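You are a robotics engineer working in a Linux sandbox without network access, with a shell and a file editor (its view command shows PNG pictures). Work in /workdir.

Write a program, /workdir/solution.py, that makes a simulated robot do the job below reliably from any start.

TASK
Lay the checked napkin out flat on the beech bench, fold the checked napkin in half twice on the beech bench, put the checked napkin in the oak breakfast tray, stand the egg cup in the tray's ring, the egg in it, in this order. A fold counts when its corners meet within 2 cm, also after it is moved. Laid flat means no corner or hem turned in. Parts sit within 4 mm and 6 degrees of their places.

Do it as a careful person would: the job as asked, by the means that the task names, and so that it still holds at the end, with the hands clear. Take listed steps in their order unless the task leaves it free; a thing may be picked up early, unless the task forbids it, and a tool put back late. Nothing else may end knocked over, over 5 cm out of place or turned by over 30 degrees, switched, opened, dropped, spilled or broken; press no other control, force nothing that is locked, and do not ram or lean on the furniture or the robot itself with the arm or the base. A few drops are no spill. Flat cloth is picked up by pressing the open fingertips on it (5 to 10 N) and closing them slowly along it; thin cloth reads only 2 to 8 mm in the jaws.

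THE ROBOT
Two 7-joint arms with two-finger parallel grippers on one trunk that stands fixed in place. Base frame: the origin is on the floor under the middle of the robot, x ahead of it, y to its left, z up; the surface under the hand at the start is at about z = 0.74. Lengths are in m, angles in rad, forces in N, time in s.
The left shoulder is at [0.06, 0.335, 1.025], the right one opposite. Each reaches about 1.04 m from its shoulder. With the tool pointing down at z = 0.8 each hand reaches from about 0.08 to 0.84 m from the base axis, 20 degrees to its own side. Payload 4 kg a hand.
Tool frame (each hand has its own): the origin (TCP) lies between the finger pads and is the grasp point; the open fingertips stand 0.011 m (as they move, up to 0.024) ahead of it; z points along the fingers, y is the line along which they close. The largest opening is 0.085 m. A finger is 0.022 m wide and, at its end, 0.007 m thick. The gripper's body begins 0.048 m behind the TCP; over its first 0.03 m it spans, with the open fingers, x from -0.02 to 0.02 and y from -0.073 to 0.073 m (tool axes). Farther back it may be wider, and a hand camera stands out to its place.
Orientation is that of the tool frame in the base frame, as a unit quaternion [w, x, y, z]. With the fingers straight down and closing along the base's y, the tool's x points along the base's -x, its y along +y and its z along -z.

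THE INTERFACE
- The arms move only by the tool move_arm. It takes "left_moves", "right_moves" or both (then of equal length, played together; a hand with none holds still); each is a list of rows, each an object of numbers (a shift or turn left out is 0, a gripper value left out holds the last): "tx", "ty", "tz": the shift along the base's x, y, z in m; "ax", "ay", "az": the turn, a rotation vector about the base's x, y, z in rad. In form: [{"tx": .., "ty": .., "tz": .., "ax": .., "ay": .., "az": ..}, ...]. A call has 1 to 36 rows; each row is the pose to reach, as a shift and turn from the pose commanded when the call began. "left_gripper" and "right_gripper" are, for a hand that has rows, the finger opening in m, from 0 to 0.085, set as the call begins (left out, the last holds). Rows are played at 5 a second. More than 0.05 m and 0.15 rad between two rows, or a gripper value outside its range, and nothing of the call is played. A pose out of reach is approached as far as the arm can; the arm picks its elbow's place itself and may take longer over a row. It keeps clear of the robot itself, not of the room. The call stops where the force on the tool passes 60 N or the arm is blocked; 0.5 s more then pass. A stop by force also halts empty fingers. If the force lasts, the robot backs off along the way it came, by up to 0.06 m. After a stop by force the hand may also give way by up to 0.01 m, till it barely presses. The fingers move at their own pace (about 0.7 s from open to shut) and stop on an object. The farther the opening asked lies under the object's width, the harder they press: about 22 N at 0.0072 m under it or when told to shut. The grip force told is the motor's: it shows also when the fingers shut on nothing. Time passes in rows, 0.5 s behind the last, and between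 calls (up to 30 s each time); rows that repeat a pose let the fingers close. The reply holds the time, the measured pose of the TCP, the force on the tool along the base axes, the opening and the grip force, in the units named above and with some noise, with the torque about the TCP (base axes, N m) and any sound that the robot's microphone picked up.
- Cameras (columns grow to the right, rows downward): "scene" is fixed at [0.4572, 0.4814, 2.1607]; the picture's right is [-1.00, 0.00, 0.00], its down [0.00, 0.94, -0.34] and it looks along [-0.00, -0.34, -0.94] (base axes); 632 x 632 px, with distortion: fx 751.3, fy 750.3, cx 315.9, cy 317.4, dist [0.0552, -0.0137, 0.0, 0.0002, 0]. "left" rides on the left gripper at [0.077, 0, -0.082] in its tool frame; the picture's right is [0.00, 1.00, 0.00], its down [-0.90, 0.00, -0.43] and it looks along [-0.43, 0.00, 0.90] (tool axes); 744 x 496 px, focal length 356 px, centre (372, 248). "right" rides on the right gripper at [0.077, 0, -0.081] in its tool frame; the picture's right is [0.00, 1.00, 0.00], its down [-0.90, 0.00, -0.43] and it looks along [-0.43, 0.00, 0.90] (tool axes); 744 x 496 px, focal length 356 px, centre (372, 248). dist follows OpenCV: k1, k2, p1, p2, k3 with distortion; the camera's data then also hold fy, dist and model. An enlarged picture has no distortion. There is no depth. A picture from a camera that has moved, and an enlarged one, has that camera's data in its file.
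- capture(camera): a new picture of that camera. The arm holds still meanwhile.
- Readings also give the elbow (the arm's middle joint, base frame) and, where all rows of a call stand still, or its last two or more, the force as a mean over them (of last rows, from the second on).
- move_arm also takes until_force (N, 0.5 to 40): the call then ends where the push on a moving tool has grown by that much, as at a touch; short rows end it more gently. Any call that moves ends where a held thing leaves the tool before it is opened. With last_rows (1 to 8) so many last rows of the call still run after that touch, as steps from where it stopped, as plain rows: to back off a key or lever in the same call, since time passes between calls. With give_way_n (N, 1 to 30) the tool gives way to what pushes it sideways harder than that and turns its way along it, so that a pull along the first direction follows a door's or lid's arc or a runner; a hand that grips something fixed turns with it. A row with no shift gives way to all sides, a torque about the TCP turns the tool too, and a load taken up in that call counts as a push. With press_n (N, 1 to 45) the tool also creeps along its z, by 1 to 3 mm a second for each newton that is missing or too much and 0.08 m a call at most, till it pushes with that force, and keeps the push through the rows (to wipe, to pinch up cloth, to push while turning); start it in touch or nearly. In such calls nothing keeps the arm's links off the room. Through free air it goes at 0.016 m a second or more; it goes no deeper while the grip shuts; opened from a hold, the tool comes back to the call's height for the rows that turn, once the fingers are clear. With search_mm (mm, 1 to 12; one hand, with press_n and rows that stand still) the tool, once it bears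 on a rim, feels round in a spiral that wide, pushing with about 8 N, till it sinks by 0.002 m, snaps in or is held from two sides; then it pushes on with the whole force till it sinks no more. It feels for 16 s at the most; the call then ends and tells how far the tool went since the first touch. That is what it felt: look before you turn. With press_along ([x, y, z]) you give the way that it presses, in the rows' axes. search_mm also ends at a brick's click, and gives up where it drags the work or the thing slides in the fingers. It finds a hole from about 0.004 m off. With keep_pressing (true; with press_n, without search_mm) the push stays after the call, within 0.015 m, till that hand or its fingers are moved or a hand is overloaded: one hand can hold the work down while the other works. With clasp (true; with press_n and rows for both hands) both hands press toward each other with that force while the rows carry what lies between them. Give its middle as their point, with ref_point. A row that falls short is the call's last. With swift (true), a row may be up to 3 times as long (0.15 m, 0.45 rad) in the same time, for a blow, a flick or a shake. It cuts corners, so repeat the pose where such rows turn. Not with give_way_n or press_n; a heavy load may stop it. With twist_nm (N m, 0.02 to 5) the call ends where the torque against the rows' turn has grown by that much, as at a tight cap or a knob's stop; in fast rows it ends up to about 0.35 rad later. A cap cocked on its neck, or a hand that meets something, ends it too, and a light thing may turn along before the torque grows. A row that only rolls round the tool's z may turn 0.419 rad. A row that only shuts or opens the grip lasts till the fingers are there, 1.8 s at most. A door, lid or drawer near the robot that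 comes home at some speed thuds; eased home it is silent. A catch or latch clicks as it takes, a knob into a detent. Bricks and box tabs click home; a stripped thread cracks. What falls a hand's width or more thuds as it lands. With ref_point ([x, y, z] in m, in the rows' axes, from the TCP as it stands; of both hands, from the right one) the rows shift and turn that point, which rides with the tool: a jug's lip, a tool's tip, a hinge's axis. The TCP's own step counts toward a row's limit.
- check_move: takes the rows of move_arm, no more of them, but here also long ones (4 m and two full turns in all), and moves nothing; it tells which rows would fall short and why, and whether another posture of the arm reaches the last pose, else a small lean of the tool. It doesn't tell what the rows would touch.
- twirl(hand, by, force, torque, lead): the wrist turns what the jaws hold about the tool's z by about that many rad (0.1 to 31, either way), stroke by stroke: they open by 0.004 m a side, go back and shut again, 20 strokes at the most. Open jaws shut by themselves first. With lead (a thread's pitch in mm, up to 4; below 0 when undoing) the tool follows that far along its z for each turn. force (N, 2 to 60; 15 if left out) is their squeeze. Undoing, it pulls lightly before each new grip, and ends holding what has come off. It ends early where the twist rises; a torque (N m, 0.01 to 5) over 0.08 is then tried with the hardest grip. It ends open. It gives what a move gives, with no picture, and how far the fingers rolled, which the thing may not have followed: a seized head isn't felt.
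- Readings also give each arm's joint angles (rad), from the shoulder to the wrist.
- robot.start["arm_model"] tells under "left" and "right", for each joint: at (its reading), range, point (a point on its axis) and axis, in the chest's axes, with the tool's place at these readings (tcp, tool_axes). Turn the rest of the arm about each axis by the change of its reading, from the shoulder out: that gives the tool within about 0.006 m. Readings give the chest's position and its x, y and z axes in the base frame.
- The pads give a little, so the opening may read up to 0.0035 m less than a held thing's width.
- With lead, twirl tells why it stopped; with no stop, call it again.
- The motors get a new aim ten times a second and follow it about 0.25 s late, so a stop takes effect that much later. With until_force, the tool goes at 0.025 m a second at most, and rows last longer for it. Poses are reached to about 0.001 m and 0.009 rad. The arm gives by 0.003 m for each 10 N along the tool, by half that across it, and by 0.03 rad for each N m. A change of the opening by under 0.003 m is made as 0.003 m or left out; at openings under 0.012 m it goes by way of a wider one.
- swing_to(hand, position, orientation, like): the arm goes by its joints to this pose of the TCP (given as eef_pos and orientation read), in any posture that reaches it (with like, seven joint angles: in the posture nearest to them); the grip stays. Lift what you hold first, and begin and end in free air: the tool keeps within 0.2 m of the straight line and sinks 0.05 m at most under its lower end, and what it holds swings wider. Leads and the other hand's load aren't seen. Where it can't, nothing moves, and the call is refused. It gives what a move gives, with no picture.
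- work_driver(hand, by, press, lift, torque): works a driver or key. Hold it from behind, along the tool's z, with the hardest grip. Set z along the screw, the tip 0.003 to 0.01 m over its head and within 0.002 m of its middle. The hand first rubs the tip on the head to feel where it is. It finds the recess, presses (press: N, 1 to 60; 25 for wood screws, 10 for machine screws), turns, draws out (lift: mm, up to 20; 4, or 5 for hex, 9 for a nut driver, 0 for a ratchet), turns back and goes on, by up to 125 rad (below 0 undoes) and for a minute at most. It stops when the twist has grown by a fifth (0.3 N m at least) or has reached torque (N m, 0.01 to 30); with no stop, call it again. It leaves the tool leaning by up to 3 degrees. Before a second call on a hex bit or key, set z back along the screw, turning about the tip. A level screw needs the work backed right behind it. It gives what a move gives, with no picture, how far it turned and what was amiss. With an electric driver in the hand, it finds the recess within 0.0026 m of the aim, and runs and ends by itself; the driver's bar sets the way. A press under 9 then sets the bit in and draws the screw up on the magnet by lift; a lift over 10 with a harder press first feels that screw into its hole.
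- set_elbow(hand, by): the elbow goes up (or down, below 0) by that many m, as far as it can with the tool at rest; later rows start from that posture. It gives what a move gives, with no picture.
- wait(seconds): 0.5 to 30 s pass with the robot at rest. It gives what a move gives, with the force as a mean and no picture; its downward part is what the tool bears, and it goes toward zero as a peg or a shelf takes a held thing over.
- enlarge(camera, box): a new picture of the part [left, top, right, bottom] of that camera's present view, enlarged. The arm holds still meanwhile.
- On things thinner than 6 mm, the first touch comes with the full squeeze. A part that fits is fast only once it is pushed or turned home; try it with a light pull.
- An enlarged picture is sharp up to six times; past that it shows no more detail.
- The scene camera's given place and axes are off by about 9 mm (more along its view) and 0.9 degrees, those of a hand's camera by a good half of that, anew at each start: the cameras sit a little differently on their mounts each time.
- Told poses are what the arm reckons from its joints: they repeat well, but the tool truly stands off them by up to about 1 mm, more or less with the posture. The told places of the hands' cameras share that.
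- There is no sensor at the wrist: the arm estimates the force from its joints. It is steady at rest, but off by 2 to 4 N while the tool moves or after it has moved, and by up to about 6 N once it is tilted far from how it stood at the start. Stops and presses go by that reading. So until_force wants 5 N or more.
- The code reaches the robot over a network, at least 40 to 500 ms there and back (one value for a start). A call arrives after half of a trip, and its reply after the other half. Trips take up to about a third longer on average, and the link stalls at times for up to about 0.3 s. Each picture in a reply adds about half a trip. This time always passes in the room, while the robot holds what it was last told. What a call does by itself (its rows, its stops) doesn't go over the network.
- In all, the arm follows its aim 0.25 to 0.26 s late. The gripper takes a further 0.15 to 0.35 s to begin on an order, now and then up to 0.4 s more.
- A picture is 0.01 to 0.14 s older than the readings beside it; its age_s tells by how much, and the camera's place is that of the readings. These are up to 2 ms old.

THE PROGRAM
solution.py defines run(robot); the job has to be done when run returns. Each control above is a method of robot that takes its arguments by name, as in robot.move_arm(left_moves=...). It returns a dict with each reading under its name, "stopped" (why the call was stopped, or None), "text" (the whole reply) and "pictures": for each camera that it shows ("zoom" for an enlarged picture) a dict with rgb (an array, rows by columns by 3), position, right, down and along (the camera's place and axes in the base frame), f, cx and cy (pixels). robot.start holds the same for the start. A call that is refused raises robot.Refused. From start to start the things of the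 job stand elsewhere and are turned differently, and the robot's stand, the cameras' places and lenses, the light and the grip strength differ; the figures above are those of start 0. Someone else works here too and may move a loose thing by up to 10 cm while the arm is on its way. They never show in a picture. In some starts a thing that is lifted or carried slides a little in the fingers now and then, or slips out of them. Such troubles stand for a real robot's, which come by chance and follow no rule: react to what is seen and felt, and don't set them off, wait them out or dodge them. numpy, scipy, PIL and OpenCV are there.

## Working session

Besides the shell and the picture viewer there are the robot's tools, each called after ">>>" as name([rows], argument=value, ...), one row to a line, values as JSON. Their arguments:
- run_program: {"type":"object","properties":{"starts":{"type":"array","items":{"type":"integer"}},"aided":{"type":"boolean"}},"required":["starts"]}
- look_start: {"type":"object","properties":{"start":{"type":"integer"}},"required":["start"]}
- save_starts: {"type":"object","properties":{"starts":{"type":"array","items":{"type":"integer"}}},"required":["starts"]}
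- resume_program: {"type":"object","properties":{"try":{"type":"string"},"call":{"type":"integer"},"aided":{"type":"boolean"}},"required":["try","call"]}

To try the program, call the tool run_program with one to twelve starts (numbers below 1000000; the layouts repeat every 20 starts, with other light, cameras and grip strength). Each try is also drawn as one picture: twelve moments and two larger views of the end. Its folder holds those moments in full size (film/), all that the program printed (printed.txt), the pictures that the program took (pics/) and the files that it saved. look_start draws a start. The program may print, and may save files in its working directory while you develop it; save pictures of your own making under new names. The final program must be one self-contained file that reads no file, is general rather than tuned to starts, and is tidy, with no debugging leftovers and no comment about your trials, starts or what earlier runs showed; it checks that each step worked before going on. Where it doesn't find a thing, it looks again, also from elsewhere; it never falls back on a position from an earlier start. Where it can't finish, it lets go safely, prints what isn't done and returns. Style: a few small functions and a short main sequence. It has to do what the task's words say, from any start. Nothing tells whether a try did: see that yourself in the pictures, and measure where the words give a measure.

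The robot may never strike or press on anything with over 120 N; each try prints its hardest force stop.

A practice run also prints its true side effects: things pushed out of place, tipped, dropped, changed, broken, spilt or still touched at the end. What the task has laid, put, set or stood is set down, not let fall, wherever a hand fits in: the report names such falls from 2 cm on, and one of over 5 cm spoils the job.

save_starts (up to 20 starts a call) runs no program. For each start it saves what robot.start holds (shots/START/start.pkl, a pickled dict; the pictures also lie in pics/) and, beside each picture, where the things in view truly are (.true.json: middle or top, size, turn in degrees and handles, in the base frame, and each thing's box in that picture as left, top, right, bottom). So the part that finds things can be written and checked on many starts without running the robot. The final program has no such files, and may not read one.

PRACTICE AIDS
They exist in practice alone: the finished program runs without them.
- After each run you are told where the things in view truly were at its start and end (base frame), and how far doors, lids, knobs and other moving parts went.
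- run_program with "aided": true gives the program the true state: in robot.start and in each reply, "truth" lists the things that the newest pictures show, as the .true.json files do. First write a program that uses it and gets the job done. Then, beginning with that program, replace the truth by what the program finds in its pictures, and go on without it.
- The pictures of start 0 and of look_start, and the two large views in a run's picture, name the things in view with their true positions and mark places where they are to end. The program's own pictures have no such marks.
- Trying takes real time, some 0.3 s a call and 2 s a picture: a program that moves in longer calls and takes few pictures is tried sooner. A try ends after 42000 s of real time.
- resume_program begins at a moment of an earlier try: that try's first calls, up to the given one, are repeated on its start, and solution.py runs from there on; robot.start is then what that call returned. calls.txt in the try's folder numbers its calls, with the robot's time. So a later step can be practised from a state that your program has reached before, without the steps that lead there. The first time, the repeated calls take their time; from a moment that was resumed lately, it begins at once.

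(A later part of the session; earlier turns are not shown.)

```bash
cd /workdir; cat dev/p1_vision.py
```

```text
"""Spread and fold the napkin, lay it in the tray, then set the egg cup in its ring and the egg in the cup."""
from collections import namedtuple

import cv2
import numpy as np
from scipy import ndimage
from scipy.optimize import least_squares
from scipy.spatial.transform import Rotation

HANDS = ('left', 'right')
SIDE = {'left': 1, 'right': -1}
BENCH = 0.74                    # height of the bench top
NAPKIN = 0.374                  # side of the napkin as it lies
CHECK = 0.03                    # period of its stripes
HEM = 0.01                      # width of the stripe along each hem
TRAY = np.array([0.32, 0.244, 0.762])      # length and width inside the rim, and the rim's height
TRAY_FLOOR = 0.746
RIM = 0.008                     # thickness of the tray's rim
BOARD = np.array([0.11, 0.2, 0.75])
OPEN = 0.085                    # widest opening of the jaws
TIP = 0.024                     # how far the shut fingertips stand ahead of the TCP


# ---------------------------------------------------------------- geometry

def unit(angle):
    return np.array([np.cos(angle), np.sin(angle)])


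def bearing(v):
    return np.arctan2(v[1], v[0])


def wrap(angle, mid=0.0, period=2 * np.pi):
    return mid + (angle - mid + period / 2) % period - period / 2


def norm(v):
    return np.linalg.norm(v, axis=-1)


def along(v):
    return v / norm(v)[..., None]


def left_of(v):
    return v[..., ::-1] * [-1, 1]


def lifted(xy, z):
    xy = np.asarray(xy, float)
    return np.concatenate([xy, np.broadcast_to(z, xy.shape[:-1])[..., None]], -1)


# ---------------------------------------------------------------- pictures

def axes(pic):
    return np.array([pic['right'], pic['down'], pic['along']])


def project(pic, points):
    q = (points - pic['position']) @ axes(pic).T
    return q[..., :2] / np.maximum(q[..., 2:], 1e-3) * pic['f'] + [pic['cx'], pic['cy']]


def pixels(image, px):
    return ndimage.map_coordinates(image, [px[..., 1] - 0.5, px[..., 0] - 0.5], order=1, mode='nearest')


def remounted(pic, fix):
    """The picture with its camera shifted by fix[:3] and turned by fix[3:], in the camera's own axes."""
    right, down, ahead = Rotation.from_rotvec(fix[3:] @ axes(pic)).apply(axes(pic))
    return dict(pic, position=pic['position'] + fix[:3] @ axes(pic), right=right, down=down, along=ahead)


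def mount_error(pic, to_base):
    """How a hand camera truly sits, from the edges of the open finger pads in its picture."""
    edges = [((0.0111, 0.0438, -0.022), (0.0111, 0.0438, 0.008), (0, 1, 0)),
             ((-0.0111, 0.0425, -0.019), (-0.0111, 0.0425, 0.007), (-1, 0, 0)),
             ((-0.007, 0.0425, 0.011), (0.007, 0.0425, 0.011), (0, 0, 1))]
    model = np.array([np.linspace((a, n), (b, n), 14) * [1, s, 1] for s in (1, -1) for a, b, n in edges])
    points = to_base(model[:, :, 0].reshape(-1, 3))
    px = project(pic, points)
    normal = along(left_of(np.gradient(px.reshape(6, -1, 2), axis=1).reshape(-1, 2)))
    brighter = project(pic, to_base((model[:, :, 0] + 0.001 * model[:, :, 1]).reshape(-1, 3))) - px
    normal *= np.sign(np.sum(normal * brighter, 1))[:, None]
    grey = pic['rgb'].astype(np.float32).mean(-1)
    shifts = np.mgrid[-12:12.1:0.75, -12:12.1:0.75, -24:25:2].reshape(3, -1).T / 1000
    q, n = project(pic, points[::2] - (shifts @ axes(pic))[:, None]), 2.5 * normal[::2]
    soft = cv2.GaussianBlur(np.log(grey + 4), (0, 0), 1.5)
    fix = np.r_[shifts[np.argmax(np.tanh(3 * (pixels(soft, q + n) - pixels(soft, q - n))).mean(1))], 0, 0, 0]
    grey, n = cv2.GaussianBlur(grey, (0, 0), 0.7), normal[:, None]
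    for reach in (4, 2.5):
        q = project(remounted(pic, fix), points)[:, None] + np.arange(-reach, reach, 0.1)[:, None] * n
        found = q[np.arange(len(q)), np.argmax(pixels(grey, q + n) - pixels(grey, q - n), 1)]
        fix = least_squares(lambda f: np.r_[np.sum((project(remounted(pic, f), points) - found) * normal, 1), f[3:] / 0.004],
                            fix, loss='soft_l1', f_scale=0.5, x_scale=1e-3).x
    return fix


def past_fingers(pic, to_base):
    """Mask of the pixels that the open fingers leave free."""
    free = np.ones(pic['rgb'].shape[:2], np.uint8)
    sections = [(0.0125, 0.0125, 0.0415, 0.052), (-0.005, 0.013, 0.0415, 0.059), (-0.04, 0.02, 0.0415, 0.078)]
    for side in (1, -1):
        box = np.array([(s * x, side * y, z) for z, x, *ys in sections for y in ys for s in (1, -1)])
        cv2.fillConvexPoly(free, cv2.convexHull(project(pic, to_base(box)).astype(np.int32)), 0)
    free[int(project(pic, to_base(np.array([0.0, 0, -0.018])))[1]):] = 0
    return free


class Top:
    """A picture redrawn as seen from straight above, on the plane at height z: rows run along x, columns along y."""

    def __init__(self, pic, centre, half, z=BENCH + 0.002, res=0.001):
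        self.res, self.origin = res, np.asarray(centre[:2]) - half
        n = int(2 * half / res)
        px = project(pic, lifted(self.xy(np.mgrid[:n, :n].transpose(1, 2, 0)), z)).astype(np.float32) - 0.5
        self.seen = cv2.remap(pic['free'], px, None, cv2.INTER_NEAREST) > 0
        self.seen[[0, -1]] = self.seen[:, [0, -1]] = False
        self.rgb = cv2.remap(np.ascontiguousarray(pic['rgb']), px, None, cv2.INTER_LINEAR, borderMode=cv2.BORDER_REPLICATE)
        self.log = np.log(cv2.GaussianBlur(self.rgb.astype(np.float32), (0, 0), 0.8) + 4)
        r, g, b = self.log.transpose(2, 0, 1)
        self.red, self.tan, self.light = r - g, g - b, (r + g + b) / 3

    def xy(self, ij):
        return self.origin + np.asarray(ij) * self.res

    def at(self, image, xy):
        ij = (xy - self.origin) / self.res
        return ndimage.map_coordinates(image.astype(np.float32), [ij[..., 0], ij[..., 1]], order=1, mode='nearest')


def blur(image, sigma):
    return cv2.GaussianBlur(image.astype(np.float32), (0, 0), sigma)


def disc(radius):
    return cv2.getStructuringElement(cv2.MORPH_ELLIPSE, (2 * max(1, round(radius)) + 1,) * 2)


def grow(mask, radius):
    return cv2.dilate(mask.astype(np.uint8), disc(radius)) > 0


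def shrink(mask, radius):
    return cv2.erode(mask.astype(np.uint8), disc(radius)) > 0


def biggest(mask, weight):
    labels, n = ndimage.label(mask)
    return labels == 1 + np.argmax(ndimage.sum(weight, labels, range(1, n + 1))) if n else mask


# ---------------------------------------------------------------- seeing the napkin

Corner = namedtuple('Corner', 'xy back ahead index match')    # back and ahead: its two sides, going anticlockwise
Hem = namedtuple('Hem', 'ends ways sense clean')              # a stretch from a corner on, its ways run anticlockwise


def napkin_mask(top):
    mm = 0.001 / top.res
    lit = top.seen & (top.light > 3.2)
    if not lit.any():
        return None
    redder = top.red - top.tan
    checks = lit & (redder > max(0.5, np.percentile(redder[lit], 20) + 0.6)) & (top.red > 0.55)
    checks = grow(shrink(checks, 1.5 * mm), 1.5 * mm)
    near = biggest(grow(checks, 24 * mm), checks)
    checks &= near
    if checks.sum() < 600 * mm * mm:
        return None
    core = shrink(grow(checks, 24 * mm), 25 * mm)
    cloth = np.median(top.tan[core])
    around = grow(near, 15 * mm) & ~near & top.seen & (top.tan > cloth + 0.12)
    wood = np.median(top.tan[around]) if around.any() else cloth + 0.3
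    sure = near & top.seen & (blur(top.tan, 1.5 * mm) < cloth + 0.25 * (wood - cloth)) | core
    sure = biggest(grow(shrink(sure, 2 * mm), 2 * mm), checks)
    rim = grow(sure, 8 * mm) & ~grow(sure, 3 * mm) & top.seen
    wood = (blur(np.minimum(top.tan, wood) * rim, 8 * mm) + 0.01 * wood) / (blur(rim, 8 * mm) + 0.01)
    mask = grow(sure, 6 * mm) & top.seen & (top.tan < (cloth + wood) / 2) | shrink(sure, 2 * mm)
    mask &= grow(shrink(mask, 2 * mm), 3 * mm)
    return ndimage.binary_fill_holes(biggest(mask, checks))


def outline(top, mask):
    """The mask's border, anticlockwise, one point a millimetre."""
    c = max(cv2.findContours(mask.astype(np.uint8), cv2.RETR_EXTERNAL, cv2.CHAIN_APPROX_NONE)[0], key=len)[:, 0, ::-1]
    c = ndimage.gaussian_filter1d(top.xy(c), 1.5, axis=0, mode='wrap')
    if np.sum(left_of(c) * np.roll(c, -1, 0)) < 0:
        c = c[::-1]
    c = c - 0.5 * top.res * left_of(along(np.roll(c, -2, 0) - np.roll(c, 2, 0) + 1e-9))
    c = np.vstack([c, c[:1]])
    s = np.r_[0, np.cumsum(norm(np.diff(c, axis=0)))]
    return np.stack([np.interp(np.arange(0, s[-1], 0.001), s, k) for k in c.T], 1)


def stripes(depth):
    """The pattern at a depth from a hem: 1 in the hem's own colour, -1 in the other."""
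    return np.clip(2 * np.sin((HEM - depth) * 2 * np.pi / CHECK), -1, 1)


def standard(v):
    v = v - v.mean(-1, keepdims=True)
    return v / (norm(v)[..., None] + 1e-6)


class Cloth:
    """The napkin in one picture: its outline, its corners and its stripes."""

    def __init__(self, top, mask):
        self.top, self.mask, self.dye = top, mask, np.exp(-top.red)
        self.edge = outline(top, mask)
        self.centre = (self.edge.min(0) + self.edge.max(0)) / 2
        self.whole = top.seen[grow(mask, 10)].all()
        self.area = mask.sum() * top.res ** 2
        n = len(self.edge)
        back, ahead = along(np.roll(self.edge, 30, 0) - self.edge), along(np.roll(self.edge, -30, 0) - self.edge)
        bend = np.where(np.sum(left_of(ahead) * back, 1) > 0, np.sum(back * ahead, 1), -1)
        tips = [i for i in range(n) if bend[i] > -0.65 and bend[i] == bend[np.arange(i - 25, i + 26) % n].max()]
        in_sight = shrink(top.seen, 7)
        self.tips = [self.corner_at(i) for i in tips if top.at(in_sight, self.piece(i - 30, i + 30)).all()]
        self.way = along(ndimage.gaussian_filter1d(self.edge, 12, axis=0, order=1, mode='wrap'))
        depth = np.arange(0.002, 0.033, 0.001)
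        band = top.at(self.dye, self.edge[:, None] + depth[:, None] * left_of(self.way)[:, None])
        self.hemlike = standard(ndimage.uniform_filter1d(band, 30, axis=0, mode='wrap')) @ standard(stripes(depth))

    def piece(self, i, j):
        return self.edge[np.arange(i, j) % len(self.edge)]

    def corner_at(self, i):
        """A tip of the outline, and how well its stripes match those at a true corner."""
        sides = self.piece(i - 42, i - 6)[::-1], self.piece(i + 7, i + 43)
        back, ahead = (along(np.polyfit(np.arange(36), s, 1)[0]) for s in sides)
        lengths = np.linalg.lstsq(np.stack([back, -ahead], 1), sides[1].mean(0) - sides[0].mean(0), rcond=None)[0]
        xy = sides[0].mean(0) + lengths[0] * back
        u, v = np.mgrid[0.003:0.048:0.0015, 0.003:0.048:0.0015].reshape(2, -1)
        grid = xy + u[:, None] * back + v[:, None] * ahead
        if norm(xy - self.edge[i]) > 0.012:
            return Corner(self.edge[i], back, ahead, i, 0.0)
        dye = standard(self.top.at(self.dye, grid))
        return Corner(xy, back, ahead, i, np.sqrt(2) * min(abs(dye @ standard(stripes(d))) for d in (u, v)))

    def promise(self, tip):
        """How likely a tip is a free corner: true to the pattern, crisp and far out."""
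        offsets = [(self.piece(tip.index + i, tip.index + i + 35) - tip.xy) @ left_of(side) for i, side in ((-35, tip.back), (0, tip.ahead))]
        return tip.match - min(0.5, 250 * np.sqrt(np.mean(np.square(offsets)))) + 12 * norm(tip.xy - self.edge.mean(0))

    def hem_match(self, a, b):
        """How well the stripes along the outline from corner a to corner b match a hem, at the worst place."""
        match = self.hemlike[np.arange(a.index + 30, a.index + (b.index - a.index) % len(self.edge) - 30) % len(self.edge)]
        return max(match.min(), -match.max()) if len(match) > 70 else 0.0

    def hems(self):
        """The long stretches of hem that run straight from a tip."""
        found = []
        for tip in self.tips:
            for sense, side in ((1, tip.ahead), (-1, tip.back)):
                i = (tip.index + sense * np.arange(40, 345)) % len(self.edge)
                match = self.hemlike[i] * np.sign(self.hemlike[i[0]])
                n = np.argmin(np.r_[(match > 0.3) & (sense * self.way[i] @ side > 0.8), False])
                if n < 190 or match[:n].mean() < 0.62:
                    continue
                ways = self.way[i[0]], self.way[i[n - 15]]
                end = self.edge[i[n - 1]] + 0.015 * sense * ways[1]
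                mate = self.tip_near(end, 0.03) if n > 280 else None
                found.append(Hem((tip.xy, mate.xy if mate else end), ways, sense, tip.match + (mate.match if mate else 0)))
        return found

    def four_tips(self):
        """The tips at the corners of the box; None if one is lacking."""
        tips = [self.tip_near(xy, 0.05) for xy in self.box()]
        return tips if all(tips) else None

    def box(self):
        """The corners of the least rectangle round the outline, anticlockwise from the near left one."""
        box = cv2.boxPoints(cv2.minAreaRect(self.edge.astype(np.float32))).astype(float)
        return np.array(sorted(box, key=lambda xy: wrap(bearing(xy - box.mean(0)), 1.5 * np.pi)))

    def tip_near(self, xy, reach):
        return min((t for t in self.tips if norm(t.xy - xy) < reach), key=lambda t: norm(t.xy - xy), default=None)

    def stripe_phase(self, xy, direction, depths=(0.008, 0.038)):
        """Distance from xy, a point on the outline, along its direction to the nearest middle of a red stripe."""
        s = np.arange(-0.04, 0.0401, 0.001)
        band = xy + s[:, None, None] * direction + np.arange(*depths, 0.001)[:, None] * left_of(direction)
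        weight = np.exp(-0.5 * (s / 0.015) ** 2)[:, None] * self.top.at(shrink(self.mask & self.top.seen, 2), band)
        k = np.broadcast_to(2 * np.pi / CHECK * s[:, None], weight.shape)
        rows = np.concatenate([np.stack([np.cos(k), np.sin(k)], -1), np.broadcast_to(np.eye(k.shape[1]), k.shape + k.shape[1:])], -1)
        root = np.sqrt(weight).ravel()
        c = np.linalg.lstsq(rows.reshape(root.size, -1) * root[:, None], -self.top.at(self.dye, band).ravel() * root, rcond=None)[0]
        return bearing(c) * CHECK / (2 * np.pi)


def see_napkin(pic, centre, half, res=0.001):
    top = Top(pic, centre, half, res=res)
    mask = napkin_mask(top)
    return None if mask is None else Cloth(top, mask)


# ---------------------------------------------------------------- seeing the tray and the board

Frame = namedtuple('Frame', 'xy turn match')


def rectangle(size, frame):
    ex = unit(frame.turn)
    return frame.xy + np.array([(1, 1), (-1, 1), (-1, -1), (1, -1)]) * size[:2] / 2 @ np.array([ex, left_of(ex)])


def depth_in(size, frame, xy):
    """How far a point lies inside a rectangle; below 0 outside it."""
    return cv2.pointPolygonTest(rectangle(size, frame).astype(np.float32), tuple(map(float, xy)), True)


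def find_rectangle(pic, size, centre, half, step):
    """Where the light steps up (or down, below 0) going out over all four sides of a rectangle of this size."""
    best = Frame(np.asarray(centre, float), 0.0, 0.0)
    for res, turns in ((0.003, np.arange(-0.7, 0.71, 0.035)), (0.001, np.arange(-0.035, 0.036, 0.007))):
        top = Top(pic, best.xy, half, size[2], res)
        light = np.where(top.seen, top.light, np.nan)
        a, b, n = round(size[0] / 2 / res), round(size[1] / 2 / res), len(light)
        found = []
        for turn in best.turn + turns:
            warp = cv2.getRotationMatrix2D((n / 2, n / 2), -np.degrees(turn), 1)
            gx, gy = np.tanh(np.nan_to_num(np.gradient(cv2.warpAffine(light, warp, (n, n), borderValue=np.nan))) / step)
            gx, gy = ndimage.uniform_filter1d(gx, 2 * b, 1), ndimage.uniform_filter1d(gy, 2 * a, 0)
            score = (gx[2 * a:, b:-b] - gx[:-2 * a, b:-b] + gy[a:-a, 2 * b:] - gy[a:-a, :-2 * b]) / 4
            i, j = (np.unravel_index(np.argmax(score), score.shape) + np.array([a, b]) - n / 2) * res
            found.append(Frame(top.xy(n / 2) + i * unit(turn) + j * left_of(unit(turn)), turn, float(score.max())))
        best, half = max(found, key=lambda f: f.match), max(size[:2]) / 2 + 0.02
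    return best


# ---------------------------------------------------------------- seeing the round things

# level: height of the widest circle over the foot; hue: weights of the red, tan and light by which it stands out;
# hold: height of the fingertips on it; early: how much too soon the hand may be stopped when it is set in its place
Round = namedtuple('Round', 'name radius level hue hold early')
CUP = Round('egg cup', 0.025, 0.042, (-0.5, -0.5, 0), 0.022, 0.004)
EGG = Round('egg', 0.0215, 0.026, (2, 0.7, 0.15), 0.016, 0.009)
RING = Round('ring', 0.03, 0.01, (-0.6, 0.6, 0.15), None, None)
Circle = namedtuple('Circle', 'xy match')


def find_circle(pic, thing, centre, half, floor):
    """The middle of a round thing that stands at height floor: where its hue steps down all round."""
    for res, gap, step in ((0.0015, 0.003, 0.05), (0.0004, 0.0012, 0.15)):
        top = Top(pic, centre, half + thing.radius + gap, floor + thing.level, res)
        hue = blur(np.dot(np.stack([top.red, top.tan, top.light], -1), thing.hue), 0.0006 / res)
        hue[~top.seen | grow(shrink(top.red - top.tan > 0.45, 0.002 / res), 0.008 / res)] = np.nan
        ways = unit(np.arange(48) * np.pi / 24).T
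        steps = (np.subtract(*(np.roll(hue, np.rint(-r / res * way).astype(int), (0, 1)) for r in (thing.radius - gap, thing.radius + gap)))
                 for way in ways)
        edge = int((thing.radius + gap) / res)
        score = sum(np.nan_to_num(np.tanh(s / step)) for s in steps)[edge:-edge, edge:-edge] / len(ways)
        centre = top.xy(np.add(np.unravel_index(np.argmax(score), score.shape), edge))
        match, half = score.max() if res > 0.001 else match, 0.004
    return Circle(centre, match)
```

```bash
cd /workdir; cat dev/p4_egg.py; cat dev/sv.py dev/m.py dev/last.sh dev/mock.py
```

```text
# ---------------------------------------------------------------- the egg cup and the egg

CLEAR = 0.072                   # height over the bench at which a carried thing's foot clears the egg
SEEN = 0.8                      # match from which a circle is believed
IN_CUP = TRAY_FLOOR + 0.02      # height of the egg's foot in the cup


def floor_at(site, xy):
    return BOARD[2] if depth_in(BOARD, site.board, xy) > -0.003 else TRAY_FLOOR if depth_in(TRAY, site.tray, xy) > 0 else BENCH


def search(arms, site, thing, guess):
    """Roughly where a round thing stands; where it is not near the guess, the rest of the bench is looked over."""
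    for xy in (guess, site.board.xy, site.middle, site.tray.xy, site.board.xy + (0.2, 0), site.board.xy + (0, -0.15)):
        seen = find_circle(arms.look_at(xy, 0.24), thing, xy, 0.2, floor_at(site, xy))
        if seen.match > SEEN:
            return seen.xy
    raise Trouble(f'the {thing.name} is not in sight')


def standing_back(p):
    """The pose from which the camera looks nearly straight down on what is under p."""
    return moved(p, -(0.055 + 0.04 * norm(p[4:])) * unit(p[3]))


def stance(hand, xy, lean):
    """A pose over xy with this lean, from which the hand can look and go down; None if it has none."""
    for heading in bearing(xy - shoulder(hand)[:2]) + SIDE[hand] * np.array([0, -0.5, 0.5, -1, 1, -1.5]):
        p = pose(xy, CLEAR + 0.028, heading, lean * unit(heading))
        if all(reaches(hand, q, 0.012) for q in (p, raised(p, -CLEAR), standing_back(p))):
            return p


def carrier(start, goal):
    """The hand that can carry a thing upright from start to goal with the least lean, and that lean."""
    for lean in np.arange(0, 0.8, 0.03):
        for hand in HANDS:
            if all(stance(hand, xy, lean) is not None for xy in (start, goal)):
                return hand, lean
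    raise Trouble('no hand reaches both places')


def sight(arms, hand, p, thing, floor):
    """Where a round thing near p stands, as seen from straight above."""
    for _ in range(3):
        arms.travel({hand: standing_back(p)}, None)
        seen = find_circle(arms.look(hand), thing, p[:2], 0.11, floor)
        if seen.match < SEEN:
            break
        if norm(seen.xy - p[:2]) < 0.015:
            return seen.xy
        p = np.r_[seen.xy, p[2:]]
    raise Trouble(f'the {thing.name} is not where it was')


def grasp(arms, site, hand, p, thing):
    """Take the thing near p and lift it; gives the height of the fingertips over its foot."""
    arms.travel({h: standing_back(p) if h == hand else parked(h) for h in HANDS})
    xy = sight(arms, hand, p, thing, floor_at(site, p[:2]))
    floor, hold, width = floor_at(site, xy), thing.hold + 0.011 * norm(p[4:]), 2 * thing.radius
    low = np.r_[xy, floor + hold, p[3:]]
    if not reaches(hand, low):
        raise Trouble(f'the {thing.name} was moved')
    arms.go({hand: np.r_[xy, p[2:]]}, width + 0.021, rest=2)
    arms.go({hand: low}, until_force=9)
    seen = find_circle(arms.look(hand), thing, xy, 0.03, floor)
    if norm(arms.aim[hand][:3] - low[:3]) > 0.005 or seen.match < 0.4 or norm(seen.xy - xy) > 0.007:
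        raise Trouble(f'the {thing.name} is not between the fingers')
    arms.go({hand: low}, width + 0.008)
    arms.still([hand], 3, width - 0.008)
    arms.go({hand: [raised(low, 0.02), raised(low, BENCH + CLEAR - floor)]}, step=0.02)
    if not arms.holds(hand):
        raise Trouble(f'the {thing.name} is not in the hand')
    return hold


def lower(arms, hand, xy, height):
    """Lower the held thing at xy until it is borne. Gives how far over that height the fingertips then stand."""
    low = np.r_[xy, height, arms.aim[hand][3:]]
    arms.go({hand: [np.r_[xy, arms.aim[hand][2:]], raised(low, 0.028)]}, step=0.02, rest=2)
    arms.go({hand: raised(low, -0.01)}, step=0.003, until_force=5)
    return arms.aim[hand][2] - height


def let_go(arms, hand):
    width = arms.opening(hand)
    for more in (0.004, 0.018):
        arms.still([hand], 2, min(OPEN, width + more))
    arms.lift([hand], 0.08)


def set_aside(arms, site):
    """Bring the hands up, and stand what one of them holds at the free place. Gives that place, if one did."""
    arms.go({h: raised(p, max(0, BENCH + 0.1 - p[2])) for h, p in arms.aim.items()}, step=0.025)
    xy = site.middle - (0.08, 0)
    for hand in filter(arms.holds, HANDS):
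        arms.travel({hand: np.r_[xy, arms.aim[hand][2:]]}, None)
        lower(arms, hand, xy, BENCH + 0.02)
        let_go(arms, hand)
        return xy


def stand_in(arms, site, thing, holder, goal, foot, known=None):
    """Stand the thing in its holder near goal. Gives where the hand let go of it.

    `known` is such a place for the holder itself; it is truer than sight as long as the two agree.
    """
    start = site.board.xy
    for _ in range(6):
        try:
            start = search(arms, site, thing, start)
            hand, lean = carrier(start, goal)
            hold = grasp(arms, site, hand, stance(hand, start, lean), thing)
            over = stance(hand, goal, lean)
            goal = sight(arms, hand, over, holder, TRAY_FLOOR)
            if not arms.holds(hand):
                raise Trouble(f'the {thing.name} slipped')
            xy = known if known is not None and norm(known - goal) < 0.004 else goal
            if lower(arms, hand, xy, foot + hold) > thing.early:
                raise Trouble(f'the {thing.name} is borne too high')
            placed, start = arms.aim[hand][:2], goal
            let_go(arms, hand)
            if norm(sight(arms, hand, np.r_[goal, over[2:]], thing, foot) - goal) > 0.006:
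                raise Trouble(f'the {thing.name} does not sit in the {holder.name}')
            return placed
        except Trouble as trouble:
            print(f'placing the {thing.name}:', trouble)
            aside = set_aside(arms, site)
            start = start if aside is None else aside
    raise Trouble(f'the {thing.name} would not go into the {holder.name}')
"""sv.py cols half kind runs... : draw the pictures taken by function `kind` in these runs"""
import sys,re; sys.path.insert(0,'/workdir/dev')
from t1 import *
def shots(run,kind):
    fs=[f for f in sorted(glob.glob(f'/workdir/runs/{run}/pics/*.png')) if '/000_' not in f]
    L=open(f'/workdir/runs/{run}/log.txt').read().split('\n'); out=[]
    ms=[(re.match(r"\[(\d+)\] (\S*) .*'camera': '(\w+)'",l),i) for i,l in enumerate(L)]; ms=[(m,i) for m,i in ms if m]
    for (m,i),f in zip(ms,fs):
        if re.search(kind,m[2]): out.append((f,int(m[1]),np.array(eval(L[i+1].split('NAPKIN ')[1].split(']]')[0]+']]'))/1000 if 'NAPKIN' in L[i+1] else None))
    return out
if __name__=='__main__':
    cols,half,kind=int(sys.argv[1]),float(sys.argv[2]),sys.argv[3]; ims=[]; sl=eval('slice(%s)'%os.environ.get('N','99')); SZ=int(os.environ.get('SZ',300))
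    for run in sys.argv[4:]:
        for f,n,K in shots(run,kind)[sl]:
            if 'scene' in f: continue
            p=cal(f); c=see_napkin(p,centre_of(p),half)
            if not c: continue
            im=draw(c,f"{run.replace('_start','s')} [{n}] {f[-12:-4]}",SZ)
            if K is not None:
                for j,k in enumerate(K): cv2.putText(im,str(j),tuple(int(SZ*(1-v/(2*half)))+d for v,d in zip((k[:2]-c.top.origin)[::-1],(-3,4))),0,0.4,(0,255,0),1)
            ims.append(im)
    save(ims,'/tmp/a.png',cols)
import sys
from PIL import Image, ImageDraw
out=sys.argv[1]; cols=int(sys.argv[2]); sc=float(sys.argv[3]); fs=sys.argv[4:]
ims=[Image.open(f).convert('RGB') for f in fs]
w=max(i.width for i in ims); h=max(i.height for i in ims)
W=Image.new('RGB',(w*cols,h*((len(ims)+cols-1)//cols)))
for k,(i,f) in enumerate(zip(ims,fs)):
    ImageDraw.Draw(i).text((4,2),'/'.join(f.split('/')[-3:]).replace('/pics',''),fill=(255,255,0),font_size=int(14/sc))
    W.paste(i,((k%cols)*w,(k//cols)*h))
W.resize((int(W.width*sc),int(W.height*sc)),Image.LANCZOS).save(out)
#!/bin/bash
# montage of the last N pictures (zoom + right) of the newest run
D=$(ls -d runs/* | tail -1); P=$D/pics
python3 dev/m.py /tmp/a.png 3 ${2:-0.5} $(ls $P/*zoom.png | tail -${1:-8}) $(ls $P/*_left.png | tail -1)
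import sys, pickle, json, numpy as np, cv2, os, time
from scipy.spatial.transform import Rotation as Rot
sys.path.insert(0,'/workdir'); import solution as S
class Mock:
    class Refused(Exception): pass
    def __init__(s,k):
        s.start=pickle.load(open(f'/workdir/shots/{k}/start.pkl','rb')); s.T={t['name']+('' if 'centre' in t else ' top'):t for t in json.load(open(f'/workdir/shots/{k}/pics/000_scene.true.json'))['things']}
        s.bx,s.by,_=s.T['beech bench top']['top']; s.t=0.0
        s.p={h:np.array(s.start[h+'_eef_pos']) for h in S.HANDS}; s.R={h:Rot.from_quat(np.roll(s.start[h+'_orientation'],-1)) for h in S.HANDS}
        s.g={h:0.085 for h in S.HANDS}; s.held={h:False for h in S.HANDS}
        s.head={h:(-np.pi if s.start[h+'_joint angles'][6]*S.SIDE[h]>0 else np.pi) for h in S.HANDS}
        s.state=0; s.set(np.array([s.bx-0.13,s.by-0.42]),-np.pi/2,[(0,0),(0.12,0),(0.16,0.2),(0,0.15)]); s.n=0
    def set(s,o,a,poly): s.o,s.a,s.poly=np.array(o),a,np.array(poly,float)
    def reply(s):
        r={'time_s':round(s.t,1),'stopped':None,'text':'time_s'}
        for h in S.HANDS:
            z=s.R[h].apply([0,0,1]); w=s.p[h]-0.31*z; el=(w+S.shoulder(h))/2+[0,0,0.2]
            r.update({h+'_eef_pos':s.p[h].round(4).tolist(),h+'_orientation':np.roll(s.R[h].as_quat(),1).tolist(),h+'_elbow':el.tolist(),h+'_opening':0.003 if s.held[h] else s.g[h],h+'_grip_force':0,h+'_contact_force':[0,0,0],
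                      h+'_joint angles':[0,0,-0.5,0,0,0,round(float(S.SIDE[h]*(S.bearing(w-el)-s.head[h])),2)]})
        return r
    def swing_to(s,hand,position,orientation,like):
        s.p[hand]=np.array(position); s.R[hand]=Rot.from_quat(np.roll(orientation,-1)); s.head[hand]=0; s.t+=12; return s.reply()
    def move_arm(s,**k):
        was=dict(s.held)
        for h in S.HANDS:
            if h+'_moves' not in k: continue
            rows=np.array([[0]*6]+[[r[a] for a in ('tx','ty','tz','ax','ay','az')] for r in k[h+'_moves']]); assert len(rows)<=37
            assert np.linalg.norm(np.diff(rows[:,:3],axis=0),axis=1).max()<=0.05,'long row'
            Rs=Rot.from_rotvec(rows[:,3:]); d=(Rs[1:]*Rs[:-1].inv()); assert d.magnitude().max()<=0.15,'long turn'
            if h+'_gripper' in k:
                g=k[h+'_gripper']; s.held[h]=g==0 and (s.held[h] or s.p[h][2]<0.785 and s.g[h]>0); s.g[h]=g
            for row,R in zip(rows,Rs):
                w=s.p[h]+row[:3]-0.31*(R*s.R[h]).apply([0,0,1]); dist=np.linalg.norm(w-S.shoulder(h))
                if not 0.22<dist<0.73: print('!! reach',h,(s.p[h]+row[:3]).round(3),round(dist,3))
            s.p[h]=s.p[h]+rows[-1,:3]; s.R[h]=Rs[-1]*s.R[h]; s.head[h]+=d.as_rotvec()[:,2].sum(); n=len(rows)
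            if 'press_n' in k: s.p[h][2]=0.764
            q7=s.reply()[h+'_joint angles'][6]
            if abs(q7)>2.8: print('!! q7',h,q7)
        s.t+=0.2*n+0.4+(4 if 'press_n' in k and 0 in (k.get('left_gripper'),k.get('right_gripper')) else 0); m=(s.p['left']+s.p['right'])[:2]/2
        if s.state==0 and s.held['right'] and s.p['right'][2]>1.2: s.state=1
        if s.state==1 and s.p['right'][2]<0.85: s.state=2; s.set(s.p['right'][:2]+[-0.03,0.47],-3*np.pi/4,[(0,0),(0.25,0.05),(0.33,0.36),(0,0.2)])
        if all(was.values()) and not any(s.held.values()):
            s.state+=1
            if s.state==3: s.set(m+[-0.28,-0.03],-0.65,[(0,0),(0.38,0),(0.1,0.38),(0,0.38)])
            if s.state==4: s.set(m+[0.375,0.19],np.pi,[(0,0),(0.36,0),(0.362,0.37),(0,0.38)])
            if s.state==5: s.set(m+[-0.19,-0.19],0,[(0,0),(0.38,0),(0.38,0.19),(0,0.19)])
            if s.state>=6: s.set(m+[-0.01,-0.095],0,[(0,0),(0.19,0),(0.19,0.19),(0,0.19)])
        if s.state==4 and k.get('press_n')==4: s.poly=np.array([(0,0),(0.38,0),(0.38,0.38),(0,0.38)])
        return s.reply()
    def enlarge(s,**k): return {"text":"","pictures":{}}
    def capture(s,camera):
        if camera=='scene': return {'text':'','pictures':{}}
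        R=s.R[camera]; A=R.apply([[0,1,0],[-0.9026,0,-0.4305],[-0.4305,0,0.9026]]); o=s.p[camera]+R.apply([0.077,0,-0.0815])
        v,u=np.mgrid[:496,:744]+0.5; d=A[2]+((u-372)/356)[...,None]*A[0]+((v-248)/356)[...,None]*A[1]
        at=lambda z:(o+d*((z-o[2])/d[...,2:]))[...,:2]
        im=np.zeros((496,744,3))+(165,112,70); q=at(0.762)-[s.bx-0.18,s.by+0.18]; e=np.maximum(abs(q[...,0])-0.16,abs(q[...,1])-0.122)
        im[e<0.008]=(150,100,70); im[e<0]=(70,45,25); im[e<-0.006]=(140,95,65)
        b=s.T.get('egg board',{'centre':[s.bx-0.28,s.by-0.48]}); q=at(0.75)-b['centre'][:2]; im[(abs(q[...,0])<0.055)&(abs(q[...,1])<0.1)]=(205,160,100)
        q=at(0.742)-s.o; U,V=q@S.unit(s.a),q@S.unit(s.a+np.pi/2); ins=np.ones(U.shape,bool)
        for a,b in zip(s.poly,np.roll(s.poly,-1,0)): ins&=(b[0]-a[0])*(V-a[1])-(b[1]-a[1])*(U-a[0])>0
        if s.state==5 and s.p['left'][2]<0.78: V=V-0.008
        k=((U+0.005)%0.03<0.015).astype(int)+((V+0.005)%0.03<0.015); im[ins]=np.array([(175,160,145),(165,115,103),(155,52,47)])[k][ins]
        im=cv2.GaussianBlur(im,(0,0),0.7)+np.random.randn(496,744,3)*2; s.n+=1; im=im.clip(0,255).astype(np.uint8); cv2.imwrite(f'/tmp/mock/{s.n:02d}.png',im[...,::-1])
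        return {'text':'','pictures':{camera:dict(rgb=im,position=o,right=A[0],down=A[1],along=A[2],f=356.,cx=372.,cy=248.)}}
S.mount_error=lambda *a:np.zeros(6)
k=int(sys.argv[1]); os.makedirs(f'/tmp/mock/start{k}',exist_ok=True); os.chdir(f'/tmp/mock/start{k}'); t=time.time(); S.run(Mock(k)); print('real',round(time.time()-t))
```

```bash
cd /workdir; for d in runs/0[0-5]*; do echo "$(basename $d) calls=$(wc -l < $d/calls.txt) pics=$(ls $d/pics 2>/dev/null | wc -l) pr=$(wc -c < $d/printed.txt)"; done | awk '{printf "%s | ", $0} END {print ""}' | cut -c1-6000; python3 -c "import mujoco" ; which gcc g++ cc clang rustc; python3 -c "import numba"; nproc
```

```text
002_start0 calls=19 pics=0 pr=8668 | 003_start0 calls=10 pics=0 pr=1806 | 003_start4 calls=11 pics=0 pr=1982 | 003_start9 calls=11 pics=0 pr=1988 | 004_start1 calls=39 pics=0 pr=484 | 004_start14 calls=37 pics=0 pr=498 | 004_start15 calls=35 pics=0 pr=480 | 004_start19 calls=35 pics=0 pr=476 | 004_start3 calls=37 pics=0 pr=488 | 004_start7 calls=37 pics=0 pr=484 | 005_start0 calls=22 pics=0 pr=451 | 005_start14 calls=22 pics=0 pr=449 | 005_start17 calls=22 pics=0 pr=763 | 005_start4 calls=22 pics=0 pr=604 | 005_start7 calls=22 pics=0 pr=445 | 005_start9 calls=23 pics=0 pr=603 | 006_start0 calls=49 pics=0 pr=1194 | 006_start1 calls=35 pics=0 pr=502 | 006_start14 calls=37 pics=0 pr=512 | 006_start17 calls=35 pics=0 pr=519 | 006_start19 calls=35 pics=0 pr=519 | 006_start2 calls=37 pics=0 pr=521 | 006_start3 calls=36 pics=0 pr=521 | 006_start9 calls=36 pics=0 pr=521 | 007_start0 calls=37 pics=0 pr=513 | 008_start0 calls=36 pics=0 pr=547 | 009_start0 calls=84 pics=0 pr=1344 | 010_start0 calls=94 pics=0 pr=2039 | 011_start0 calls=88 pics=0 pr=1455 | 012_start14 calls=59 pics=0 pr=686 | 013_start14 calls=92 pics=0 pr=1200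 | 014_start14 calls=92 pics=0 pr=1340 | 015_start14 calls=90 pics=0 pr=1377 | 016_start14 calls=119 pics=0 pr=2525 | 017_start14 calls=93 pics=0 pr=583 | 018_start14 calls=93 pics=0 pr=591 | 019_start14 calls=93 pics=0 pr=575 | 020_start14 calls=103 pics=0 pr=643 | 021_start14 calls=92 pics=0 pr=284 | 022_start14 calls=91 pics=0 pr=276 | 023_start14 calls=93 pics=0 pr=345 | 024_start14 calls=95 pics=0 pr=516 | 025_start14 calls=95 pics=0 pr=517 | 026_start14 calls=96 pics=0 pr=516 | 027_start0 calls=132 pics=0 pr=3140 | 027_start1 calls=64 pics=0 pr=2450 | 027_start12 calls=135 pics=0 pr=3174 | 027_start14 calls=83 pics=0 pr=3229 | 027_start17 calls=128 pics=0 pr=2887 | 027_start19 calls=123 pics=0 pr=4149 | 027_start2 calls=133 pics=0 pr=2541 | 027_start3 calls=128 pics=0 pr=2198 | 027_start4 calls=75 pics=0 pr=2890 | 027_start5 calls=131 pics=0 pr=2927 | 027_start7 calls=134 pics=0 pr=4674 | 027_start9 calls=139 pics=0 pr=7904 | 028_start14 calls=101 pics=0 pr=1234 | 029_start14 calls=99 pics=0 pr=1300 | 030_start14 calls=98 pics=0 pr=1271 | 031_start14 calls=93 pics=0 pr=1634 | 032_start14 calls=73 pics=0 pr=761 | 033_start14 calls=103 pics=0 pr=1508 | 034_start14 calls=108 pics=0 pr=1521 | 035_start20 calls=136 pics=0 pr=1378 | 035_start21 calls=133 pics=0 pr=1665 | 035_start22 calls=90 pics=0 pr=849 | 035_start23 calls=175 pics=0 pr=1119 | 035_start24 calls=147 pics=0 pr=648 | 035_start25 calls=151 pics=0 pr=902 | 035_start27 calls=150 pics=0 pr=1407 | 035_start29 calls=149 pics=0 pr=1179 | 035_start32 calls=159 pics=0 pr=1293 | 035_start34 calls=97 pics=0 pr=1059 | 035_start37 calls=173 pics=0 pr=2178 | 035_start39 calls=105 pics=0 pr=1372 | 036_start14 calls=95 pics=0 pr=476 | 037_start14 calls=99 pics=0 pr=485 | 038_start14 calls=92 pics=0 pr=449 | 039_start14 calls=86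 pics=0 pr=306 | 040_start14 calls=86 pics=0 pr=302 | 041_start14 calls=87 pics=0 pr=319 | 042_start14 calls=87 pics=0 pr=313 | 043_start14 calls=93 pics=0 pr=406 | 044_start14 calls=87 pics=0 pr=322 | 045_start14 calls=89 pics=0 pr=385 | 046_start14 calls=95 pics=0 pr=486 | 047_start14 calls=94 pics=0 pr=472 | 048_start14 calls=94 pics=0 pr=477 | 049_start14 calls=96 pics=0 pr=651 | 050_start14 calls=96 pics=0 pr=642 | 051_start14 calls=96 pics=0 pr=678 | 052_start14 calls=96 pics=0 pr=650 | 053_start14 calls=96 pics=0 pr=661 | 054_start14 calls=102 pics=0 pr=596 | 055_start14 calls=103 pics=0 pr=808 | 056_start14 calls=103 pics=0 pr=813 | 057_start14 calls=99 pics=0 pr=638 | 058_start14 calls=92 pics=0 pr=477 | 059_start14 calls=104 pics=0 pr=714 | 
2which: no gcc in (/usr/local/sbin:/usr/local/bin:/usr/sbin:/usr/bin:/sbin:/bin)
which: no g++ in (/usr/local/sbin:/usr/local/bin:/usr/sbin:/usr/bin:/sbin:/bin)
which: no cc in (/usr/local/sbin:/usr/local/bin:/usr/sbin:/usr/bin:/sbin:/bin)
which: no clang in (/usr/local/sbin:/usr/local/bin:/usr/sbin:/usr/bin:/sbin:/bin)
which: no rustc in (/usr/local/sbin:/usr/local/bin:/usr/sbin:/usr/bin:/sbin:/bin)
Traceback (most recent call last):
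  File "<string>", line 1, in <module>
    import numba
ModuleNotFoundError: No module named 'numba'
```

```bash
cd /workdir; wc -l dev/e*.py dev/x*.py | tail -25; head -c 1500 runs/065_start114/calls.txt; grep -n "shut\|pinch" runs/065_start114/log.txt | cut -c1-330 | tail -12
```

```text
   32 dev/e1.py
   65 dev/e10.py
   30 dev/e11.py
   22 dev/e2.py
   41 dev/e3.py
   40 dev/e4.py
  102 dev/e5.py
   61 dev/e6.py
   54 dev/e7.py
   41 dev/e8.py
   60 dev/e9.py
   47 dev/x1.py
   51 dev/x10.py
   51 dev/x2.py
   35 dev/x3.py
   44 dev/x4.py
   29 dev/x5.py
   35 dev/x6.py
   34 dev/x7.py
   15 dev/x8.py
   54 dev/x9.py
  943 total
1 6.7 s move_arm
2 6.9 s capture
3 10.0 s move_arm
4 10.2 s capture
5 12.8 s move_arm
6 12.9 s capture
7 16.6 s move_arm
8 19.1 s move_arm
9 19.9 s move_arm
10 21.4 s move_arm
11 22.9 s move_arm
12 24.5 s move_arm
13 30.2 s move_arm
14 31.4 s move_arm
15 37.1 s move_arm
16 41.4 s move_arm
17 45.0 s move_arm
18 45.2 s capture
19 49.3 s move_arm
20 50.1 s move_arm
21 51.6 s move_arm
22 53.1 s move_arm
23 54.5 s move_arm
24 60.2 s move_arm
25 61.5 s move_arm
26 65.3 s move_arm
27 69.6 s move_arm
28 71.1 s move_arm
29 72.3 s move_arm
30 76.0 s move_arm
31 76.2 s capture
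32 83.1 s move_arm
33 84.7 s move_arm
34 86.2 s move_arm
35 87.6 s move_arm
36 89.1 s move_arm
37 94.8 s move_arm
38 96.8 s move_arm
39 101.5 s move_arm
40 106.6 s move_arm
41 108.3 s move_arm
42 109.8 s move_arm
43 111.6 s move_arm
44 113.4 s move_arm
45 114.7 s move_arm
46 118.9 s move_arm
47 119.1 s capture
48 124.6 s move_arm
49 125.5 s move_arm
50 126.7 s move_arm
51 130.2 s move_arm
52 131.5 s move_arm
53 135.7 s move_arm
54 135.9 s capture
55 141.5 s move_arm
56 142.4 s move_arm
57 143.7 s move_arm
58 145.1 s move_arm
59 146.4 s move_arm
60 150.7 s move_arm
61 150.8 s capture
62 155.3 s move_arm
63 155.5 s capture
64 155.8 s capture
65 158.6 s move_arm
66 159.5 s move_arm
67 161.0 s move_arm
68 162.5 s move_arm
69 163.9 s move_arm
70 169.6 s move_arm
71 171.4 s move_arm
72 174.8 s move_arm
73 178.7 s move_arm
74 180.3 s move_arm
75 181.6 s move_arm
76 186.1 s move_arm
77 186.3 s capture
78 190.8 s move_arm
135:[68] fold_once>pinch>shut t=162.5 real=1711 {'left_moves': 1, 'right_moves': 1, 'press_n': 9, 'left_gripper': 0.026, 'right_gripper': 0.026}  l [0.3076, 0.0248, 0.765] F[1.0, 1.5, 9.0] o0.0253 g1.5 q7 -1.499 | r [0.6479, 0.0198, 0.7655] F[-1.0, -0.8, 9.6] o0.0255 g2.1 q7 -0.808
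137:[69] fold_once>pinch>shut t=163.9 real=1728 {'left_moves': 1, 'right_moves': 1, 'press_n': 9, 'left_gripper': 0.013, 'right_gripper': 0.013}  l [0.3072, 0.0261, 0.7655] F[0.6, 2.2, 9.5] o0.0125 g1.9 q7 -1.496 | r [0.6484, 0.0191, 0.7661] F[0.6, -0.8, 9.9] o0.0115 g0.7 q7 -0.808
139:[70] fold_once>pinch>shut t=169.6 real=1808 {'left_moves': 1, 'right_moves': 1, 'press_n': 9, 'left_gripper': 0.0, 'right_gripper': 0.0}  l [0.3074, 0.0255, 0.7653] F[1.5, 2.3, 8.9] o0.004 g2.9 q7 -1.492 | r [0.6479, 0.0207, 0.7659] F[-0.5, -0.1, 8.5] o0.0025 g8.7 q7 -0.805
141:[71] pinch>lift>go t=171.4 real=1836 {'left_moves': 3, 'right_moves': 3, 'left_gripper': 0.0, 'right_gripper': 0.0}  l [0.3063, 0.0276, 0.7907] F[-0.9, 1.3, -2.9] o0.002 g28.1 q7 -1.447 | r [0.6466, 0.0194, 0.7885] F[0.9, 0.8, -0.9] o0.0025 g9.0 q7 -0.792
225:[113] fold_again>shut>still t=231.6 real=2319 {'left_moves': 4, 'right_moves': 4, 'press_n': 9}  l [0.5127, 0.1748, 0.7642] F[1.0, 1.6, 8.2] o0.0395 g0.6 q7 -2.306 | r [0.5091, 0.0376, 0.7666] F[-1.0, -0.7, 9.1] o0.0395 g1.5 q7 -1.927
227:[114] fold_again>shut t=233.3 real=2358 {'left_moves': 1, 'right_moves': 1, 'press_n': 9, 'left_gripper': 0.026, 'right_gripper': 0.026}  l [0.5134, 0.1739, 0.7656] F[1.1, 1.7, 9.9] o0.0253 g2.6 q7 -2.304 | r [0.5089, 0.0385, 0.7679] F[-2.0, 0.4, 9.9] o0.0248 g1.8 q7 -1.918
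229:[115] fold_again>shut t=234.9 real=2391 {'left_moves': 1, 'right_moves': 1, 'press_n': 9, 'left_gripper': 0.013, 'right_gripper': 0.013}  l [0.5143, 0.1742, 0.7662] F[3.0, 1.4, 7.8] o0.0115 g1.3 q7 -2.295 | r [0.5093, 0.0381, 0.7682] F[-1.9, 0.3, 7.9] o0.0125 g1.6 q7 -1.923
231:[116] fold_again>shut t=240.6 real=2535 {'left_moves': 1, 'right_moves': 1, 'press_n': 9, 'left_gripper': 0.0, 'right_gripper': 0.0}  l [0.5138, 0.1742, 0.7659] F[1.1, 2.4, 8.5] o0.0025 g2.6 q7 -2.297 | r [0.5106, 0.0381, 0.7682] F[-0.8, -0.1, 9.2] o0.004 g10.6 q7 -1.92
261:[131] retake>shut>still t=266.2 real=2829 {'left_moves': 4, 'right_moves': 4, 'press_n': 9}  l [0.3682, 0.1351, 0.7656] F[-0.6, 2.1, 10.6] o0.0375 g2.5 q7 -2.81 | r [0.3698, -0.0023, 0.7679] F[-1.9, -2.1, 9.3] o0.0365 g1.4 q7 -1.789
263:[132] retake>shut t=267.3 real=2844 {'left_moves': 2, 'right_moves': 2, 'press_n': 9, 'left_gripper': 0.023999999999999997, 'right_gripper': 0.023999999999999997}  l [0.3712, 0.135, 0.7659] F[-7.0, 2.1, 12.6] o0.0253 g3.8 q7 -2.784 | r [0.3715, -0.0015, 0.768] F[-6.1, -0.2, 9.0] o0.0253 g2.1 q7 -1.78
265:[133] retake>shut t=268.8 real=2881 {'left_moves': 2, 'right_moves': 2, 'press_n': 9, 'left_gripper': 0.011999999999999999, 'right_gripper': 0.011999999999999999}  l [0.3788, 0.1352, 0.7661] F[-3.4, 1.0, 6.3] o0.0127 g2.1 q7 -2.779 | r [0.381, -0.0015, 0.7678] F[-2.8, -0.5, 7.7] o0.0112 g2.1 q7 -1.773
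267:[134] retake>shut t=270.4 real=2916 {'left_moves': 2, 'right_moves': 2, 'press_n': 9, 'left_gripper': 0.0, 'right_gripper': 0.0}  l [0.3866, 0.1347, 0.7657] F[-0.8, 0.6, 6.7] o0.0053 g3.3 q7 -2.77 | r [0.3877, -0.0002, 0.7688] F[-2.9, 1.0, 9.1] o0.0067 g18.7 q7 -1.77
```

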